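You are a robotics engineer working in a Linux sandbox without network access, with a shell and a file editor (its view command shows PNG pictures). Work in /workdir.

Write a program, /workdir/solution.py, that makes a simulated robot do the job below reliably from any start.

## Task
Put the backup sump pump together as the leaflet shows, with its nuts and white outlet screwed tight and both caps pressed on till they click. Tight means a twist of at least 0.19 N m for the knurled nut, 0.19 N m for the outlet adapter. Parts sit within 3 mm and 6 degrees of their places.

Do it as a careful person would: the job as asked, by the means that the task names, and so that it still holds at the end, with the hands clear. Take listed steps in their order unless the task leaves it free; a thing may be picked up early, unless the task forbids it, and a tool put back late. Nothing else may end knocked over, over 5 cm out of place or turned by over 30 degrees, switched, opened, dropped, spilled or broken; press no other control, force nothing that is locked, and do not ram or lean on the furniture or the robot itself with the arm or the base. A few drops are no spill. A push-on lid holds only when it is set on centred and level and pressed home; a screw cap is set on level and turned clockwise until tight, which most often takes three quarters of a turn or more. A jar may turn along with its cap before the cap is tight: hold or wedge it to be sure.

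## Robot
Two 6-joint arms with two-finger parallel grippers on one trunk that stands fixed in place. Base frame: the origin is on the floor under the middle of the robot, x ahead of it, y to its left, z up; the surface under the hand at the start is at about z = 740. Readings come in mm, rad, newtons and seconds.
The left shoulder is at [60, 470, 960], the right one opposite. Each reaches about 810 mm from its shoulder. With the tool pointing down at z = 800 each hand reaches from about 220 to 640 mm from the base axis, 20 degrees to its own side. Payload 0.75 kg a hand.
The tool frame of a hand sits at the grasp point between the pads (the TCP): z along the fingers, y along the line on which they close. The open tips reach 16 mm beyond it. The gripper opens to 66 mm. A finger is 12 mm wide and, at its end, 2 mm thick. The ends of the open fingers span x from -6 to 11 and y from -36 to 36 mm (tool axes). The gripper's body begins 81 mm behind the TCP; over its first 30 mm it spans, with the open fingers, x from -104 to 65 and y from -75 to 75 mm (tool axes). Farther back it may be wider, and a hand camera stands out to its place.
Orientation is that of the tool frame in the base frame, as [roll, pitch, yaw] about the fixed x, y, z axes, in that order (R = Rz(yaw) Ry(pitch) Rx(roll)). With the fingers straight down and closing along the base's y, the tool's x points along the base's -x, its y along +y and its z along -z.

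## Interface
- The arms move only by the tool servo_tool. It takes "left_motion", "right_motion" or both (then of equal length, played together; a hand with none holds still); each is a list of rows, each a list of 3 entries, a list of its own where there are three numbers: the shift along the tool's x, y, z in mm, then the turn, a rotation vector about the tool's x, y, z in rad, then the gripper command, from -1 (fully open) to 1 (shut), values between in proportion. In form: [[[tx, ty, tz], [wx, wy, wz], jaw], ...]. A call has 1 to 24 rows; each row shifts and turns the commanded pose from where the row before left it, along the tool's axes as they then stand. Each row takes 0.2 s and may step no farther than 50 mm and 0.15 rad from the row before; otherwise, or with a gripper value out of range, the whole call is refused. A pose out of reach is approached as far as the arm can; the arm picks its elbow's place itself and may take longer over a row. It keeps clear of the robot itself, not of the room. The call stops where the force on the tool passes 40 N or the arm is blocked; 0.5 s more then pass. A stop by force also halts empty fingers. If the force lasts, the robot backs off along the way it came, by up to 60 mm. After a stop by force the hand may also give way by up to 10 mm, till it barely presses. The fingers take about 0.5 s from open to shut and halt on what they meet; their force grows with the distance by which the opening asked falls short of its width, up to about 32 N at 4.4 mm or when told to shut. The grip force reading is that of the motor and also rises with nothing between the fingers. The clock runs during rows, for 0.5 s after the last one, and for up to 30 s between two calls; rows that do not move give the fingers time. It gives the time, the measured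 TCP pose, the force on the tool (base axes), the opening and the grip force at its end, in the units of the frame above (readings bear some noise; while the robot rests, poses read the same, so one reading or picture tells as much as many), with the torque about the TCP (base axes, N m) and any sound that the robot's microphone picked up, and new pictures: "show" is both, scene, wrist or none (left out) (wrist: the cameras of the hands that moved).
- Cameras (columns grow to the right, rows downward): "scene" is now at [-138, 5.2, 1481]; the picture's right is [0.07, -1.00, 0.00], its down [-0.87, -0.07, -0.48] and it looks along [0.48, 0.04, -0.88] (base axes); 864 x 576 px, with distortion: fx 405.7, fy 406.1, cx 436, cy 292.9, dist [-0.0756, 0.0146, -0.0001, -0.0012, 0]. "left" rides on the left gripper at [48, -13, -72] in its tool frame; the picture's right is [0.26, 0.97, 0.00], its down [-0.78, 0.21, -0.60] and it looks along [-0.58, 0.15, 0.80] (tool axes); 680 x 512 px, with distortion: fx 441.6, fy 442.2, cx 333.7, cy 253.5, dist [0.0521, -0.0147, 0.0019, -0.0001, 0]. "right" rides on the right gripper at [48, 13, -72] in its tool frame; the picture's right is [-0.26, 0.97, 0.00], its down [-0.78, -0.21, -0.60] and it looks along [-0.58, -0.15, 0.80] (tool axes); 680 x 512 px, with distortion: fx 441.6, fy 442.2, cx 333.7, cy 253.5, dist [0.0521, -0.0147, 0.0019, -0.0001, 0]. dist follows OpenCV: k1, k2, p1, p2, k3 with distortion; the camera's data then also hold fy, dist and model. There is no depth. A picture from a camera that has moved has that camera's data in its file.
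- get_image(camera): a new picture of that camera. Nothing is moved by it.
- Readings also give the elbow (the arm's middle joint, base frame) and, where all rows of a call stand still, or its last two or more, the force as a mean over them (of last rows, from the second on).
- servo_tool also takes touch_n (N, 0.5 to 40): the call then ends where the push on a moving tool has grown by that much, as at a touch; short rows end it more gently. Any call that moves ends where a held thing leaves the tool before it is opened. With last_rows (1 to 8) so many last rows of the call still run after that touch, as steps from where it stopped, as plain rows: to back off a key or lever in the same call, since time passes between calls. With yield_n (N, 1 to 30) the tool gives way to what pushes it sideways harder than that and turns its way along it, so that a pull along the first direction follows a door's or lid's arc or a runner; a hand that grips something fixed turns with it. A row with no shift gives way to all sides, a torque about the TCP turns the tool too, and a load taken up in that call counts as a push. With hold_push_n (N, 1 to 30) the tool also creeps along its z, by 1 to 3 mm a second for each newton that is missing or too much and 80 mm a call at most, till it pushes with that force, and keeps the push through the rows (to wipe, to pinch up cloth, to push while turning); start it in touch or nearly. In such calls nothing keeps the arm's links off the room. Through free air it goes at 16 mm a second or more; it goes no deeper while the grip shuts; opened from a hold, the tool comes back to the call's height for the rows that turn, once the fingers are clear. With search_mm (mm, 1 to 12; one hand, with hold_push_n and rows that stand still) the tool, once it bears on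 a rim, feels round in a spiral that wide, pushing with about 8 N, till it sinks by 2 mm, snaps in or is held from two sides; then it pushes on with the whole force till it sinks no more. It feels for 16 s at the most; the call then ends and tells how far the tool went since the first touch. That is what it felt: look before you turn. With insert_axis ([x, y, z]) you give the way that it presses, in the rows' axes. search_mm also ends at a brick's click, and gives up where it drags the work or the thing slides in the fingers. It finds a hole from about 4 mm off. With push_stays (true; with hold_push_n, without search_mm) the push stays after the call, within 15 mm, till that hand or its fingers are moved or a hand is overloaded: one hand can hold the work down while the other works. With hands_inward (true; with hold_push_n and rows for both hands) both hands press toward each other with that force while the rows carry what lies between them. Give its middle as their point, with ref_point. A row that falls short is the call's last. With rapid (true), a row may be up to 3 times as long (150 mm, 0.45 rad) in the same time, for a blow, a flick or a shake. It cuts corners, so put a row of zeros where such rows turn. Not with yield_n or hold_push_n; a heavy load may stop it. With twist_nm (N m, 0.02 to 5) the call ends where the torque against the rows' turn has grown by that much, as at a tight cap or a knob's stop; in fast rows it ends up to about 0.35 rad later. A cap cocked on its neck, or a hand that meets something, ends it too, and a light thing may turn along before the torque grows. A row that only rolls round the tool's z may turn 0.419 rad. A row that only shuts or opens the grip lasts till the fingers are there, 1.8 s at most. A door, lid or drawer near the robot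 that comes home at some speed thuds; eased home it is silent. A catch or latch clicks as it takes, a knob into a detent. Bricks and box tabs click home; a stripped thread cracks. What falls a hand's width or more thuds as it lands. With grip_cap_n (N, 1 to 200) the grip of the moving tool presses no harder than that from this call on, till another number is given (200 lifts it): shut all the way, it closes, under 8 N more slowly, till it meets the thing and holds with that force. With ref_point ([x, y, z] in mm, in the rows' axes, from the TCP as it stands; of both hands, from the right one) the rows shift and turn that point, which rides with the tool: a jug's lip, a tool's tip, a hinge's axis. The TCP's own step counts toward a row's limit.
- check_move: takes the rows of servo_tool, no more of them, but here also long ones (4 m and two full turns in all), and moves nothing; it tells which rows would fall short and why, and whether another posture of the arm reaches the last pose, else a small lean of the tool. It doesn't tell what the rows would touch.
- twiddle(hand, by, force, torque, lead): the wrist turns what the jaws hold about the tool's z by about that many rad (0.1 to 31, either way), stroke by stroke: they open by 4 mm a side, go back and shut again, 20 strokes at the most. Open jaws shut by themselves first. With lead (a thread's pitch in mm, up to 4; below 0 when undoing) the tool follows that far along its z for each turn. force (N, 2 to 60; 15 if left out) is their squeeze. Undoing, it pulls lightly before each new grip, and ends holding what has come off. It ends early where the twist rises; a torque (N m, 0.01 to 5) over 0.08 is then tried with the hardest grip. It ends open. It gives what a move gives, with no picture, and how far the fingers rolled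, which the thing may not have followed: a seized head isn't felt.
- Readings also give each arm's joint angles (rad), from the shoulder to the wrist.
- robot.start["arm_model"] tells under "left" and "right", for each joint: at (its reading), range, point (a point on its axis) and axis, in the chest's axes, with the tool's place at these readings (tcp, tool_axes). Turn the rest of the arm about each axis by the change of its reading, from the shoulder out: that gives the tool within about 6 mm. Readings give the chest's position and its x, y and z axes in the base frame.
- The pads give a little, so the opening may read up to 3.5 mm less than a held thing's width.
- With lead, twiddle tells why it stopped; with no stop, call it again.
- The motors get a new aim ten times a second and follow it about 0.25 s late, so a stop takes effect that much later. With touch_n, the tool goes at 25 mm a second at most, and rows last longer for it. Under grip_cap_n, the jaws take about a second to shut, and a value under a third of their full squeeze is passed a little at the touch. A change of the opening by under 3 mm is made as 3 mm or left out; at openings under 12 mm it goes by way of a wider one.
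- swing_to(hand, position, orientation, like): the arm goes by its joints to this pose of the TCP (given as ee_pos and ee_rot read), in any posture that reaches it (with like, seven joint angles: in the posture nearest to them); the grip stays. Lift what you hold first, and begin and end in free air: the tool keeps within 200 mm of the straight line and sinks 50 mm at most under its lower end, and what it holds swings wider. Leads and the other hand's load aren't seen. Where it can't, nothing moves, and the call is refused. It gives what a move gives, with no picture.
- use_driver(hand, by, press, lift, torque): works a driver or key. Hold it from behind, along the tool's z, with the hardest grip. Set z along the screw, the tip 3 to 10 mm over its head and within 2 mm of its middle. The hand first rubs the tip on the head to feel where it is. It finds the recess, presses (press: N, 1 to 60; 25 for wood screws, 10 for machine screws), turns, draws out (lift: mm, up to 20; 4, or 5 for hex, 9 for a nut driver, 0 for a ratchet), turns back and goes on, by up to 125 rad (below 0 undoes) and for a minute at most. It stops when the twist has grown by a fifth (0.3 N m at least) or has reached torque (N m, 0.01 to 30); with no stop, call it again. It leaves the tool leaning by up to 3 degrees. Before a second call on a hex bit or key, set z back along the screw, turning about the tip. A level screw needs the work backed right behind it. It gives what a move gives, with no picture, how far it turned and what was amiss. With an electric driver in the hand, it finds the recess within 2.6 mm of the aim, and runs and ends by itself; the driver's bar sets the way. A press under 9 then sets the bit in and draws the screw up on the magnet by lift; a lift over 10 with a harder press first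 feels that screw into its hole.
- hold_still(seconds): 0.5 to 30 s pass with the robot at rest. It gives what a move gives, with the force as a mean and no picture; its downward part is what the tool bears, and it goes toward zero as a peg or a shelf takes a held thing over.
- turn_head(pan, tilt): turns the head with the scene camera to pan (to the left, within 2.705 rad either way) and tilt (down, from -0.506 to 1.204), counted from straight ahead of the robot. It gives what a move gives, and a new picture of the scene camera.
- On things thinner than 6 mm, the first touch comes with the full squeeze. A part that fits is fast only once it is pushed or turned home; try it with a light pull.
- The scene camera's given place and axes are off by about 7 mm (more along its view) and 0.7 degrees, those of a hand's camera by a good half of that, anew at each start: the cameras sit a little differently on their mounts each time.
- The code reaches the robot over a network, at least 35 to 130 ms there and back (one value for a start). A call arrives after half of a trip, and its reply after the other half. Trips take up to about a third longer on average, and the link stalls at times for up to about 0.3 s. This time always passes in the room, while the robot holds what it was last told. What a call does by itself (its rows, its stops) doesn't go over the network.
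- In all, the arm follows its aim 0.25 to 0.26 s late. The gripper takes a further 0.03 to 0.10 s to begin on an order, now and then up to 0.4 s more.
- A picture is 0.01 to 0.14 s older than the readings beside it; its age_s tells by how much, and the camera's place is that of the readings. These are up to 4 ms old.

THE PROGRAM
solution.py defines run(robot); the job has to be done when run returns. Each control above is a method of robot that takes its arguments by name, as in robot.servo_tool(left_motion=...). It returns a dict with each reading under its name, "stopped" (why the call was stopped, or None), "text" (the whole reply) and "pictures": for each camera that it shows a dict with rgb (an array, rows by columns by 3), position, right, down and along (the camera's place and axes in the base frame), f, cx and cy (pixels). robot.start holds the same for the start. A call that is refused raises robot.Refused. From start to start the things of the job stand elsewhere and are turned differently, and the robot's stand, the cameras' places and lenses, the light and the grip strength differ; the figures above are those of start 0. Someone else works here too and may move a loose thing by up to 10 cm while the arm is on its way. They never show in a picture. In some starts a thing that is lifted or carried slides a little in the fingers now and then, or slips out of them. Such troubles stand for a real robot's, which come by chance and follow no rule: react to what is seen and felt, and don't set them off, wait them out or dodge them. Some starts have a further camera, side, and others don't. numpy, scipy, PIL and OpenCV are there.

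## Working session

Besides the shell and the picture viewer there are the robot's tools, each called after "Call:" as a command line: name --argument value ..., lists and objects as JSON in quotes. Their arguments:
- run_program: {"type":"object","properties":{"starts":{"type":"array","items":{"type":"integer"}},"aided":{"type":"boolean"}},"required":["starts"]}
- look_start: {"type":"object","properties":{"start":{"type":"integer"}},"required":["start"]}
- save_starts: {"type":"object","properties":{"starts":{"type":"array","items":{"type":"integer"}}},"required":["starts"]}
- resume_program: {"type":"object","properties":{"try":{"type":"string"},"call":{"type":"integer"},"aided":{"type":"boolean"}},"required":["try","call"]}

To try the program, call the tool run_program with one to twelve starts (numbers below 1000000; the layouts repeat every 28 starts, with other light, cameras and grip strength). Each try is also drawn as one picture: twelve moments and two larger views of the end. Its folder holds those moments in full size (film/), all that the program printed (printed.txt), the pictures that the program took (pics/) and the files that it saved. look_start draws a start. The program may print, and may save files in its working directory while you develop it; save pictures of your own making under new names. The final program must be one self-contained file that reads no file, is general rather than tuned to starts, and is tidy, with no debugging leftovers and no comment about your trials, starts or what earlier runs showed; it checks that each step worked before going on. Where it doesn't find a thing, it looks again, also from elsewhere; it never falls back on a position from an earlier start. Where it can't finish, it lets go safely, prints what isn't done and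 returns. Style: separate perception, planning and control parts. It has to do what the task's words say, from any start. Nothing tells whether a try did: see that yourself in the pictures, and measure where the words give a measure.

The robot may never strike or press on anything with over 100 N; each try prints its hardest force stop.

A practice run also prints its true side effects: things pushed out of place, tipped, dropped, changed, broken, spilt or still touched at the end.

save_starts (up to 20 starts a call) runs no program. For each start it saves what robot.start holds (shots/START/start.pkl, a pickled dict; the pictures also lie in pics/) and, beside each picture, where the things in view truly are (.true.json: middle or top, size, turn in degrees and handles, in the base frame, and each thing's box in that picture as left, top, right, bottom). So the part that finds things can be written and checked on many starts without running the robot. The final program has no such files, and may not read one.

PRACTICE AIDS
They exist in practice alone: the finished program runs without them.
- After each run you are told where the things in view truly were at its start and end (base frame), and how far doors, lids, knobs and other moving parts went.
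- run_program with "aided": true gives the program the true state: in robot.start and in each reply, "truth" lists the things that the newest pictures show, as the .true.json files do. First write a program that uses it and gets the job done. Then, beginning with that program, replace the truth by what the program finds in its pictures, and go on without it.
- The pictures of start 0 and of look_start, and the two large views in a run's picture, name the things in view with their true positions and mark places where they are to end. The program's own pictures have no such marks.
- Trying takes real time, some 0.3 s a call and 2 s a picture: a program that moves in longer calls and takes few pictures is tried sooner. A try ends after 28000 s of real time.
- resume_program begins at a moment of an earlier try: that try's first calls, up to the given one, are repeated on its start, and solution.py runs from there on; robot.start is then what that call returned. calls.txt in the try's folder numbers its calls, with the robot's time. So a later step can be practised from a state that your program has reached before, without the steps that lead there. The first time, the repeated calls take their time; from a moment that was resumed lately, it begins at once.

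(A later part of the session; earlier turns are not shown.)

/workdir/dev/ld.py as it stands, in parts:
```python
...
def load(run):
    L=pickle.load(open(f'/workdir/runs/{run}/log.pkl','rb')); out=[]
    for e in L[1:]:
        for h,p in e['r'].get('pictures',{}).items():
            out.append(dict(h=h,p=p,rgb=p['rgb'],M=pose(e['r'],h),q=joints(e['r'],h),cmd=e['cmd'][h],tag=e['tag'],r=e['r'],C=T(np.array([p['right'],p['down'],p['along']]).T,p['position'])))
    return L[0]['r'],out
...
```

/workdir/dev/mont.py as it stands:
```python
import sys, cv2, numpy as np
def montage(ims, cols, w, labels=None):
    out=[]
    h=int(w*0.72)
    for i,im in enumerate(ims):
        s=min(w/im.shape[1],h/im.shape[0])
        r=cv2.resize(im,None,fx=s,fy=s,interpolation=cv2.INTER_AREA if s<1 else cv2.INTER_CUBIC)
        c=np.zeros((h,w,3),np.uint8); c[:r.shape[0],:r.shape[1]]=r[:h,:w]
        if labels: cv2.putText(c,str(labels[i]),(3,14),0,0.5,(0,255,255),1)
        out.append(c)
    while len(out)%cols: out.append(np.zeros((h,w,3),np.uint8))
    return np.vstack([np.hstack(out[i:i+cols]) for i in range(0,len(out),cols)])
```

View /workdir/view/a.png

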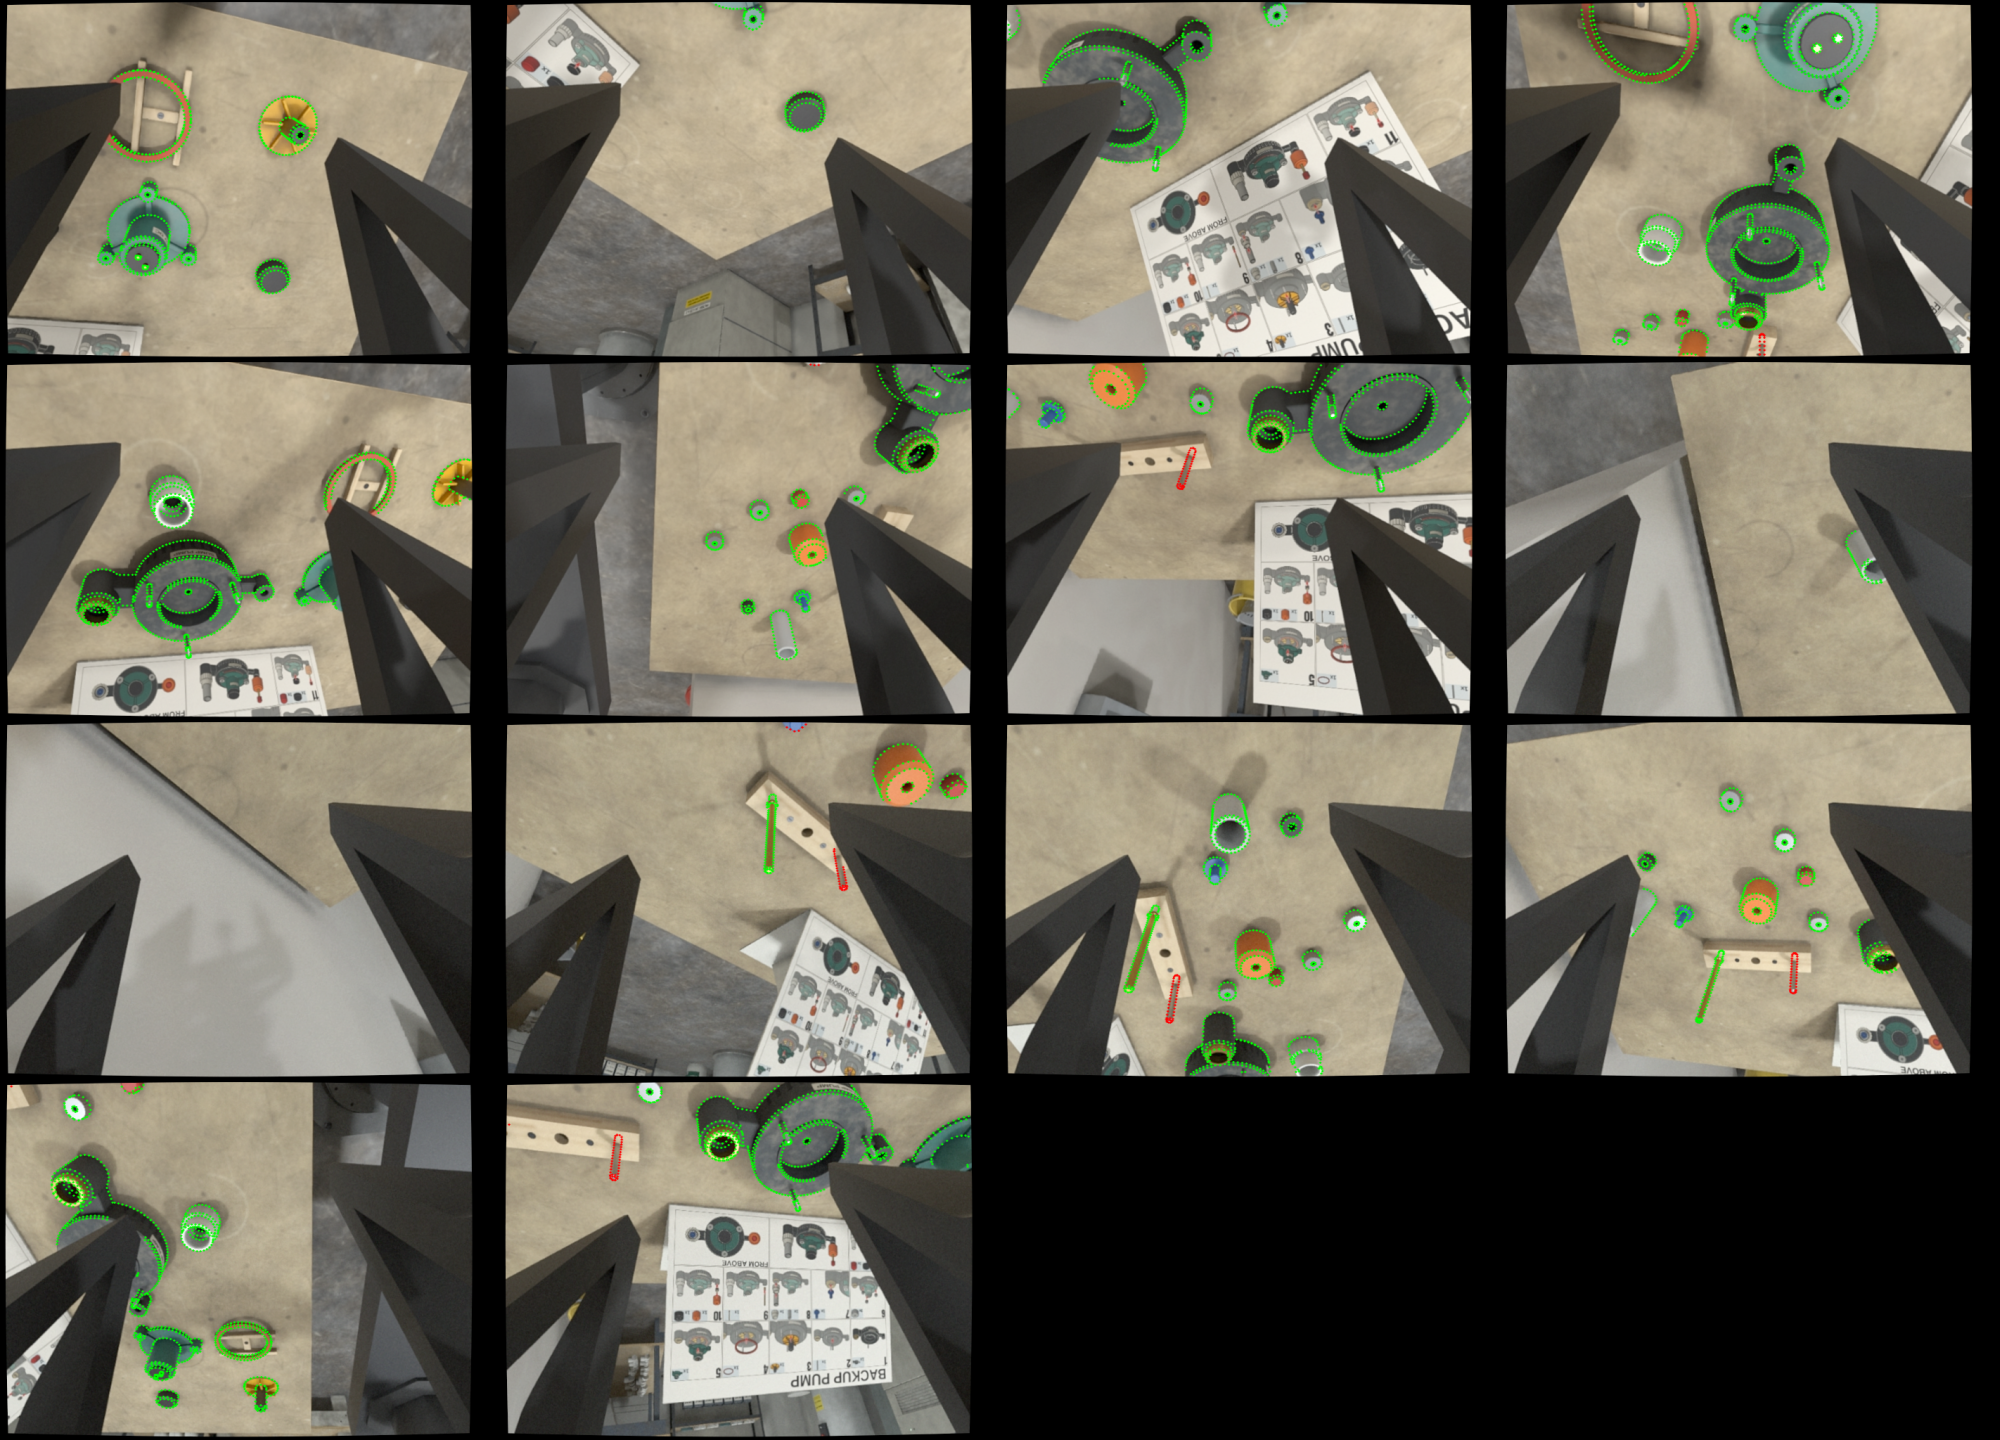

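```bash
cd /workdir/dev; python t4.py 1 4 6 8 11 12 14 16 22 24 26 27; python -c "
from vis import *
D=pickle.load(open('tones.pkl','rb'))
for k in sorted(D):
    a=np.vstack(D[k]);lo,m,hi=np.percentile(a,[12,50,88],axis=0);print(k,len(a),'mid',(lo+hi)/2,'med',m,'sd',(hi-lo)/2.35)
"
```

```text
1 6.1 [ 0.05  0.04 -0.22 -0.16 -0.83  2.87] [ 0.9  -0.32  0.08 -2.43 -2.89  1.02]
4 6.3 [-0.67 -0.13  0.03  2.35  0.23 -1.87] [ 1.41 -0.3   0.29 -4.23 -2.    0.66]
6 6.4 [-0.87 -0.48  0.3   3.06 -0.11  2.36] [-0.81 -0.54 -0.09  3.09 -2.39 -5.11]
8 6.2 [-0.78  0.13  0.16  2.84  1.4  -1.12] [ 2.04  0.09 -0.15 -6.4  -0.93  0.26]
11 5.9 [-0.56 -0.12  0.38  2.13  0.23  1.88] [-0.11  0.16  0.24  0.01 -0.12  1.64]
12 6.9 [ 0.12 -0.22 -0.14 -0.24  0.14 -1.6 ] [ 0.18 -0.65  0.43 -0.42 -1.61 -3.26]
14 7.3 [ 0.15 -0.18 -0.1  -0.43 -0.42  0.76] [-0.85 -0.08  0.1   3.19 -1.82  0.43]
16 6.6 [ 1.14  0.21  0.54 -3.32  2.71 -0.75] [-1.9  -0.21 -0.19  6.94 -1.22 -0.63]
22 5.9 [-0.06  0.24  0.41  0.16 -1.46 -1.74] [ 0.78  0.16 -0.29 -2.71 -1.06 -3.43]
24 6.6 [-0.32  0.05 -0.23  1.21  0.42 -0.04] [ 0.93 -0.11  0.18 -3.3  -0.44 -1.81]
26 6.3 [ 0.34 -0.37  0.28 -1.47 -2.44 -0.8 ] [ 1.07  0.88 -0.29 -3.65 -0.21 -0.12]
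27 5.6 [ 0.68  0.08 -0.28 -2.37  0.5   4.42] [-1.22 -0.1  -0.11  4.09  0.7   0.2 ]
motor 78 ok 78 bad 0 q [0.85 0.92] c [0.86 0.92] s [0.5  2.15]
ring 58 ok 58 bad 0 q [0.73 0.83] c [0.77 0.86] s [0.5  1.61]
impeller 42 ok 42 bad 0 q [0.69 0.78] c [0.52 0.69] s [0.54 1.56]
cap 47 ok 47 bad 0 q [0.94 0.98] c [0.73 0.85] s [0.44 2.11]
nut 169 ok 168 bad 0 q [0.71 0.81] c [0.46 0.66] s [0.34 1.37]
housing 113 ok 111 bad 0 q [0.74 0.81] c [0.8 0.9] s [0.64 2.32]
stop 61 ok 61 bad 0 q [0.94 0.98] c [0.79 0.89] s [0.23 1.34]
float 64 ok 63 bad 0 q [0.84 0.96] c [0.85 0.91] s [0.72 1.99]
riser 64 ok 61 bad 1 q [0.78 0.91] c [0.57 0.83] s [0.84 3.5 ]
poppet 69 ok 69 bad 0 q [0.74 0.85] c [0.75 0.88] s [0.66 2.66]
bumper 61 ok 60 bad 1 q [0.81 1.  ] c [0.64 0.74] s [0.38 1.33]
shaft 74 ok 0 bad 54 q [0.5  0.74] c [0.   0.07] s [0.29 0.93]
adapter 61 ok 59 bad 0 q [0.78 0.84] c [0.54 0.84] s [0.67 2.32]
rod 50 ok 49 bad 0 q [0.71 0.87] c [0.72 0.83] s [0.42 1.64]
('blue', 'poppet') 3836 mid [-0.51 -0.47  0.66] med [-0.51 -0.49  0.67] sd [0.24 0.1  0.06]
('brass', 'housing') 4899 mid [-0.95  0.08 -0.32] med [-0.8   0.11 -0.43] sd [0.68 0.07 0.21]
('brass', 'motor') 589 mid [-0.35 -0.02 -0.1 ] med [-0.08  0.03 -0.29] sd [0.63 0.09 0.26]
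('brass', 'rod') 2774 mid [-0.49  0.17 -0.54] med [-0.61  0.22 -0.61] sd [0.22 0.07 0.17]
('dark', 'adapter') 431 mid [-0.68 -0.07  0.14] med [-0.75 -0.07  0.13] sd [0.21 0.01 0.02]
('dark', 'bumper') 3272 mid [-1.   -0.05  0.14] med [-0.92 -0.08  0.19] sd [0.39 0.04 0.07]
('dark', 'cap') 2462 mid [-0.99 -0.06  0.14] med [-0.77 -0.08  0.2 ] sd [0.35 0.04 0.06]
('dark', 'housing') 6791 mid [-0.93 -0.1   0.17] med [-0.71 -0.11  0.18] sd [0.42 0.03 0.04]
('dark', 'impeller') 2060 mid [-0.93  0.08 -0.29] med [-1.09  0.12 -0.19] sd [0.31 0.14 0.43]
('dark', 'motor') 3201 mid [-0.74 -0.12  0.19] med [-0.65 -0.1   0.21] sd [0.26 0.03 0.02]
('dark', 'nut') 64 mid [-1.1  -0.06  0.14] med [-1.4  -0.06  0.13] sd [0.42 0.03 0.07]
('green', 'motor') 4598 mid [-0.61 -0.46  0.12] med [-0.47 -0.47  0.14] sd [0.41 0.11 0.04]
('grey', 'riser') 3656 mid [-0.13 -0.08  0.16] med [-0.09 -0.08  0.16] sd [0.17 0.03 0.04]
('orange', 'float') 3672 mid [-0.38  0.49 -0.4 ] med [-0.28  0.54 -0.43] sd [0.29 0.11 0.15]
('red', 'ring') 3377 mid [-0.51  0.65 -0.08] med [-0.39  0.65 -0.07] sd [0.22 0.05 0.04]
('red', 'stop') 3488 mid [-0.64  0.8   0.06] med [-0.53  0.85  0.07] sd [0.36 0.13 0.08]
('steel', 'housing') 2053 mid [-0.06 -0.1   0.2 ] med [-0.03 -0.1   0.2 ] sd [0.24 0.02 0.02]
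('steel', 'nut') 9652 mid [-0.07 -0.06  0.12] med [-0.11 -0.09  0.18] sd [0.39 0.05 0.1 ]
('steel', 'shaft') 3474 mid [-0.17  0.01 -0.01] med [-0.31  0.02 -0.01] sd [0.24 0.02 0.03]
('table', '') 29800 mid [-0.11  0.    0.  ] med [-0.04  0.    0.  ] sd [0.15 0.01 0.01]
('white', 'adapter') 3687 mid [-0.   -0.07  0.14] med [ 0.01 -0.08  0.14] sd [0.27 0.02 0.04]
('yellow', 'impeller') 2335 mid [-0.47  0.24 -0.87] med [-0.37  0.22 -0.9 ] sd [0.34 0.07 0.36]
```

```bash
cd /workdir; ls; ls dev dev/src; cat dev/build.py; cat dev/src/00_head.py dev/src/10_geometry.py dev/src/20_parts.py
```

```text
dev
pics
runs
shots
solution.py
start0
view
dev:
__pycache__
arm0.py
ba.py
ba2.pkl
ba2.py
build.py
cams_008_start3.pkl
core.py
dog.py
errm.py
fitfinger.py
geo.py
kin.py
lay.py
ld.py
mont.py
mounts.pkl
old
shapes.py
src
t1.py
t2.py
t3.py
t4.py
tones.pkl
topv.py
vis.py

dev/src:
00_head.py
10_geometry.py
20_parts.py
30_vision.py
40_world.py
"""python build.py [devscript]: joins src/*.py into ../solution.py; with a dev script, that is appended."""
import sys,glob
txt=''.join(open(f).read() for f in sorted(glob.glob('/workdir/dev/src/*.py')))
open('/workdir/dev/core.py','w').write(txt)
if len(sys.argv)>1 and sys.argv[1]!='-':
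    txt+='\n\n'+open(sys.argv[1]).read()
if len(sys.argv)>1: open('/workdir/solution.py','w').write(txt)
"""Assemble the backup sump pump with two soft arms and their hand cameras.

The file has five parts: geometry, the parts of the pump, perception, planning and control.
Lengths are in mm and angles in rad; a pose is a 4 x 4 matrix.
"""
import itertools
from dataclasses import dataclass

import cv2
import numpy as np
from scipy import ndimage
from scipy.optimize import least_squares
from scipy.spatial.transform import Rotation


# ======================================================================================
# Geometry
# ======================================================================================

X, Y, Z = range(3)
TABLE = 740.0
SIDE = {'left': 1.0, 'right': -1.0}
SHOULDER = {hand: np.array([60.0, 470.0 * side, 960.0]) for hand, side in SIDE.items()}
JOINT_AXES = (Z, Y, Y, Z, Y, Z)
JOINT_ORIGINS = ((0, 0, 0), (0, 0, 0), (60, 0, 300), (0, 0, 200), (0, 0, 100), (0, 0, 105))
UPPER_ARM, FOREARM, HAND_LENGTH = np.hypot(60, 300), 300.0, 200.0
ELBOW_STRAIGHT = np.arctan2(60, 300)
LINK_MASSES = ((1, 0.8, (20, 0, 200)), (2, 0.4, (0, 0, 100)), (3, 0.45, (0, 0, 60)), (5, 0.9, (0, 0, 0)))
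FINGERTIP = 16.0
OPEN = 66.0


def turn(axis, angle):
    angle = np.asarray(angle, float)
    pose = np.tile(np.eye(4), angle.shape + (1, 1))
    i, j = (axis + 1) % 3, (axis + 2) % 3
    pose[..., i, i] = pose[..., j, j] = np.cos(angle)
    pose[..., j, i] = np.sin(angle)
    pose[..., i, j] = -np.sin(angle)
    return pose


def shift(offset):
    offset = np.asarray(offset, float)
    pose = np.tile(np.eye(4), offset.shape[:-1] + (1, 1))
    pose[..., :3, 3] = offset
    return pose


def lift(height):
    return shift(np.multiply.outer(height, (0, 0, 1)))


def inverse(pose):
    return np.linalg.inv(pose)


def carry(pose, points):
    """Points of a frame, in the frame that holds the pose."""
    return points @ np.swapaxes(pose[..., :3, :3], -1, -2) + pose[..., None, :3, 3]


def spot(pose, point):
    return pose[..., :3, :3] @ np.asarray(point, float) + pose[..., :3, 3]


def from_twist(twist):
    pose = shift(twist[:3])
    pose[:3, :3] = Rotation.from_rotvec(twist[3:]).as_matrix()
    return pose


def to_twist(pose):
    return np.r_[pose[:3, 3], Rotation.from_matrix(pose[:3, :3]).as_rotvec()]


def adjoint(pose):
    """Matrix that takes a twist from a frame into the frame that holds its pose."""
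    result = np.kron(np.eye(2), pose[:3, :3])
    result[:3, 3:] = np.cross(pose[:3, 3], pose[:3, :3], axis=0)
    return result


def norm(vectors):
    return np.linalg.norm(vectors, axis=-1)


def unit(vectors):
    return vectors / np.maximum(norm(vectors), 1e-9)[..., None]


def wrap(angle):
    return (angle + np.pi) % (2 * np.pi) - np.pi


def bearing(vector):
    return np.arctan2(vector[..., 1], vector[..., 0])


def heading(angle):
    return np.stack([np.cos(angle), np.sin(angle), 0 * angle], -1)


def tilt_of(pose):
    return np.arccos(np.clip(pose[..., 2, 2], -1, 1))


def pointing(yaw, lean):
    """Tool turned fingers down, closing level, with the fingers leaning towards the bearing yaw."""
    return turn(Z, yaw) @ turn(Y, np.pi - np.asarray(lean))


def link_frames(joints):
    """Frames of the six joints and of the tool, seen from the shoulder."""
    frames, pose = [], np.eye(4)
    for i, (axis, origin) in enumerate(zip(JOINT_AXES, JOINT_ORIGINS)):
        pose = pose @ shift(origin) @ turn(axis, joints[..., i])
        frames.append(pose)
    return frames + [pose @ lift(HAND_LENGTH - JOINT_ORIGINS[5][2])]


def joints_for(pose):
    """Joint angles, elbow up, for tool poses seen from the shoulder; the elbow is straight if out of reach."""
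    wrist = spot(pose, (0, 0, -HAND_LENGTH))
    cosine = (norm(wrist) ** 2 - UPPER_ARM ** 2 - FOREARM ** 2) / (2 * UPPER_ARM * FOREARM)
    bend = np.arccos(np.clip(cosine, -1, 1))
    waist, elbow = bearing(wrist), bend + ELBOW_STRAIGHT
    shoulder = (np.arctan2(norm(wrist[..., :2]), wrist[..., 2]) - ELBOW_STRAIGHT
                - np.arctan2(FOREARM * np.sin(bend), UPPER_ARM + FOREARM * np.cos(bend)))
    rest = turn(Y, -shoulder - elbow) @ turn(Z, -waist) @ pose
    return np.stack([waist, shoulder, elbow, bearing(rest[..., :3, 2]), tilt_of(rest),
                     np.arctan2(rest[..., 2, 1], -rest[..., 2, 0])], -1)


def gravity_torques(joints):
    """Torque in N m that the weight of the arm puts on each joint."""
    frames = link_frames(joints)
    torques = np.zeros(np.shape(joints))
    for link, mass, centre in LINK_MASSES:
        for i in range(link + 1):
            lever, axis = spot(frames[link], centre) - frames[i][..., :3, 3], frames[i][..., :3, JOINT_AXES[i]]
            torques[..., i] += (axis[..., 1] * lever[..., 0] - axis[..., 0] * lever[..., 1]) * mass * 9.81e-3
    return torques


def finger_corners(length):
    """Corners (x, distance outside the opening) of a finger's section at a length from its tip."""
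    back, front = -1.8 - 0.354 * length, 8 + 0.204 * length
    inner, outer = 0.097 * length, 2.3 + 0.424 * length
    return np.array([(back, inner), (front, inner), (front, outer), (back, outer)])


def finger_point(side, corner, length, width):
    x, outside = finger_corners(length)[corner]
    return np.array([x, side * (width / 2 + outside), FINGERTIP - length])


# ======================================================================================
# The parts of the pump
# ======================================================================================

MATERIALS = ('table', 'wood', 'dark', 'steel', 'brass', 'white', 'grey', 'green', 'yellow', 'red', 'orange', 'blue')


class Shape:
    """A rigid thing made of upright bodies of revolution and of boxes.

    A body is (x, y, profile). Its profile names materials and lists (radius, height) corners, from the
    bottom round the outside to the top. A box is (low corner, high corner, yaw, material). The solids are
    upright tubes (x, y, inner radius, outer radius, bottom, top) that stand in for it in collision checks.
    """

    def __init__(self, *bodies, boxes=(), solids=None):
        faces, rims = [], []
        for x, y, profile in bodies:
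            corners, material = [], 0
            for entry in profile:
                if isinstance(entry, str):
                    material = MATERIALS.index(entry)
                else:
                    corners.append((*entry, material))
            faces += [(x, y, *a[:2], *b) for a, b in zip(corners, corners[1:])]
            normals = [unit(np.array([b[1] - a[1], a[0] - b[0]])) for a, b in zip(corners, corners[1:])]
            for corner, below, above in zip(corners, normals[:1] + normals, normals + normals[-1:]):
                if corner[0] > 0:
                    rims.append((x, y, *corner[:2], *unit(below + above)))
        self.faces, self.rims = np.array(faces, float).reshape(-1, 7), np.array(rims, float).reshape(-1, 6)
        self.boxes = [(np.array(low, float), np.array(high, float), turn(Z, yaw)[:3, :3]) for low, high, yaw, _ in boxes]
        self.materials = np.array([face[6] for face in faces] + [MATERIALS.index(box[3]) for box in boxes])
        self.hull = self.outline(np.array([0.0, 0.0, 1e4]), 8.0)[0]
        self.height, self.radius = self.hull[:, 2].max(), norm(self.hull[:, :2]).max()
        self.solids = np.array(solids or [(0, 0, 0, self.radius, 0, self.height)], float)
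        self.round = len(bodies) == 1 and not boxes

    def cast(self, origin, rays):
        """Distance along each ray to the shape (infinite for a miss) and the face that it meets."""
        x, y, r0, z0, r1, z1, _ = self.faces.T
        ox, oy, (dx, dy, dz) = origin[0] - x, origin[1] - y, rays.T[:, :, None]
        flat = z0 == z1
        with np.errstate(all='ignore'):
            slope = np.where(flat, 0, (r1 - r0) / (z1 - z0))
            radius = r0 + slope * (origin[2] - z0)
            a, b = dx * dx + dy * dy - (slope * dz) ** 2, ox * dx + oy * dy - radius * slope * dz
            root = np.sqrt(b * b - a * (ox * ox + oy * oy - radius * radius))
            depth = np.full(a.shape, np.inf)
            for t in ((-b - root) / a, (-b + root) / a):
                z = origin[2] + t * dz
                depth = np.where(~flat & (t > 0) & ((z - z0) * (z - z1) <= 0) & (t < depth), t, depth)
            t = (z0 - origin[2]) / dz
            radius = np.hypot(ox + t * dx, oy + t * dy)
            depth = np.where(flat & (t > 0) & ((radius - r0) * (radius - r1) <= 0), t, depth)
            for low, high, axes in self.boxes:
                a, b = (low - origin @ axes) / (rays @ axes), (high - origin @ axes) / (rays @ axes)
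                near, far = np.minimum(a, b).max(1), np.maximum(a, b).min(1)
                depth = np.c_[depth, np.where((near < far) & (near > 0), near, np.inf)]
        return depth.min(1), depth.argmin(1)

    def outline(self, eye, step):
        """Points, tangents and outward normals of all lines that may show as edges from the eye."""
        lines = []

        def add(points, tangents, normals):
            lines.append(np.hstack(np.broadcast_arrays(points, tangents, normals)))

        def add_straight(start, end, normal):
            count = max(1, int(norm(end - start) / step))
            add(start + np.outer((np.arange(count) + 0.5) / count, end - start), unit(end - start), normal)

        up = np.array([0, 0, 1.0])
        for x, y, radius, z, outward, upward in self.rims:
            count = int(np.clip(2 * np.pi * radius / step, 8, 120))
            radial = heading((np.arange(count) + 0.5) * 2 * np.pi / count)
            add((x, y, z) + radius * radial, np.cross(up, radial), outward * radial + upward * up)
        for x, y, r0, z0, r1, z1, _ in self.faces:
            outward, upward = unit(np.array([z1 - z0, r0 - r1]))
            sight = eye - (x, y, z0)
            if outward > 0.2 and z1 - z0 > 0.7 * step:
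                cosine = (r0 - upward * sight[2] / outward) / max(norm(sight[:2]), 1e-6)
                for radial in heading(bearing(sight) + np.arccos(cosine) * np.array([-1, 1])) if abs(cosine) < 1 else ():
                    add_straight((x, y, z0) + r0 * radial, (x, y, z1) + r1 * radial, outward * radial + upward * up)
        for low, high, axes in self.boxes:
            for a, b in itertools.combinations(np.array(list(itertools.product((0, 1), repeat=3))), 2):
                if np.abs(a - b).sum() == 1:
                    add_straight(axes @ np.where(a, high, low), axes @ np.where(b, high, low), axes @ unit(a + b - 1.0))
        return np.hsplit(np.vstack(lines), 3)


def lathe(*profile, solids=None):
    return Shape((0, 0, profile), solids=solids)


STUD_ANGLES = np.radians([90, 210, 330])
STUDS = 64 * heading(STUD_ANGLES)[:, :2]
OUTLET, SOCKET = (118.0, 0.0), (-116.0, 0.0)
PINS = ((-8.0, 0.0), (8.0, 0.0))

SHAPES = {
    'housing': Shape(
        (0, 0, ['dark', (0, 0), (73, 0), (76, 3), (76, 43), (74, 46), (44, 46), (44, 50), (41, 50), (41, 22),
                (4.5, 22), (4.5, 2)]),
        (*OUTLET, ['dark', (0, 0), (25, 0), (25, 50), (19.6, 50), 'brass', (19.6, 60), (17.8, 62), (14.7, 62),
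                   (14.7, 42), 'dark', (9, 42), (9, 10)]),
        (*SOCKET, ['dark', (0, 0), (15, 0), (15, 30), (6.5, 30), (4.7, 28.5), (4.7, 5)]),
        *[(x, y, ['dark', (2.8, 46), (2.8, 70), 'steel', (2.8, 83), (2, 84), (0, 84)]) for x, y in STUDS],
        boxes=[((70, -15, 0), (98, 15, 30), 0, 'dark'), ((-105, -9, 0), (-70, 9, 17), 0, 'dark')],
        solids=[(0, 0, 0, 76, 0, 22), (0, 0, 41, 76, 0, 46), (0, 0, 41, 44, 0, 50), (85, 0, 0, 17, 0, 30),
                (*OUTLET, 0, 25, 0, 42), (*OUTLET, 14.7, 25, 0, 50), (*OUTLET, 14.7, 19.6, 0, 62),
                (*SOCKET, 0, 15, 0, 30), (-82, 0, 0, 10, 0, 17), (-95, 0, 0, 10, 0, 17),
                *[(x, y, 0, 3, 0, 84) for x, y in STUDS]]),
    'shaft': lathe('steel', (0, 0), (2.7, 0), (4, 1.5), (4, 74.5), (2.7, 76), (0, 76)),
    'impeller': lathe('yellow', (4.3, 0), (38, 0), (38, 3), (12, 3), 'dark', (12, 49.5), (10, 52), (4.3, 52), (4.3, 0),
                      solids=[(0, 0, 0, 38, 0, 14), (0, 0, 0, 12, 0, 52)]),
    'ring': lathe('red', (45.7, 0), (53, 0), (53, 6), (45.7, 6), (45.7, 0), solids=[(0, 0, 45.7, 53, 0, 6)]),
    'motor': Shape(
        (0, 0, ['green', (0, 0), (55, 0), (55, 5.5), (28, 5.5), (28, 60), (26, 62), (20, 62), 'dark', (20, 67), (0, 67)]),
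        *[(x, y, ['green', (3.3, 0), (10, 0), (10, 20), (3.3, 20), 'dark', (3.3, 0)]) for x, y in STUDS],
        *[(x, y, ['brass', (2.9, 67), (2.9, 73), (0, 73)]) for x, y in PINS],
        solids=[(0, 0, 0, 55, 0, 12), (0, 0, 0, 28, 0, 62), (0, 0, 0, 20, 0, 67), (0, 0, 0, 11, 0, 73),
                *[(x, y, 0, 10, 0, 20) for x, y in STUDS]]),
    'nut': lathe('steel', (3, 0), (8, 0), (8, 3.9), (12.3, 3.9), (12.3, 16.3), (11.6, 17), (3, 17), 'dark', (3, 0)),
    'poppet': lathe('blue', (0, 0), (6.3, 0), (6.3, 8), (13.4, 8), (13.4, 12), (5.9, 12), (5.9, 37), (5, 38), (0, 38),
                    solids=[(0, 0, 0, 13.4, 0, 12), (0, 0, 0, 5.9, 0, 38)]),
    'adapter': lathe('white', (20, 0), (25.8, 0), (25.8, 24), (21.5, 24), (21.5, 47), (18, 47), (17, 45.5), (17, 25),
                     (10.7, 25), 'dark', (10.7, 12), solids=[(0, 0, 0, 25.8, 0, 24), (0, 0, 0, 21.5, 0, 47)]),
    'riser': lathe('grey', (13, 0), (15.5, 0), (16.7, 1.2), (16.7, 78.8), (15.5, 80), (13, 80), (13, 0)),
    'rod': lathe('brass', (0, 0), (2.7, 0), (4, 1.5), (4, 18), (6.2, 18), (6.2, 21), (4, 21), (4, 133.5), (2.7, 135),
                 (0, 135), solids=[(0, 0, 0, 4, 0, 135), (0, 0, 0, 6.2, 18, 21)]),
    'bumper': lathe('dark', (4.3, 0), (11, 0), (11, 14), (4.3, 14), (4.3, 0)),
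    'float': lathe('orange', (5.5, 0), (19, 0), (24, 5), (24, 45), (19, 50), (5.5, 50), (5.5, 0)),
    'cap': lathe('dark', (0, 0), (24.7, 0), (24.7, 17), (20, 20), (0, 20)),
    'stop': lathe('red', (0, 0), (10.4, 0), (10.4, 15.5), (8, 19), (0, 19)),
}
```

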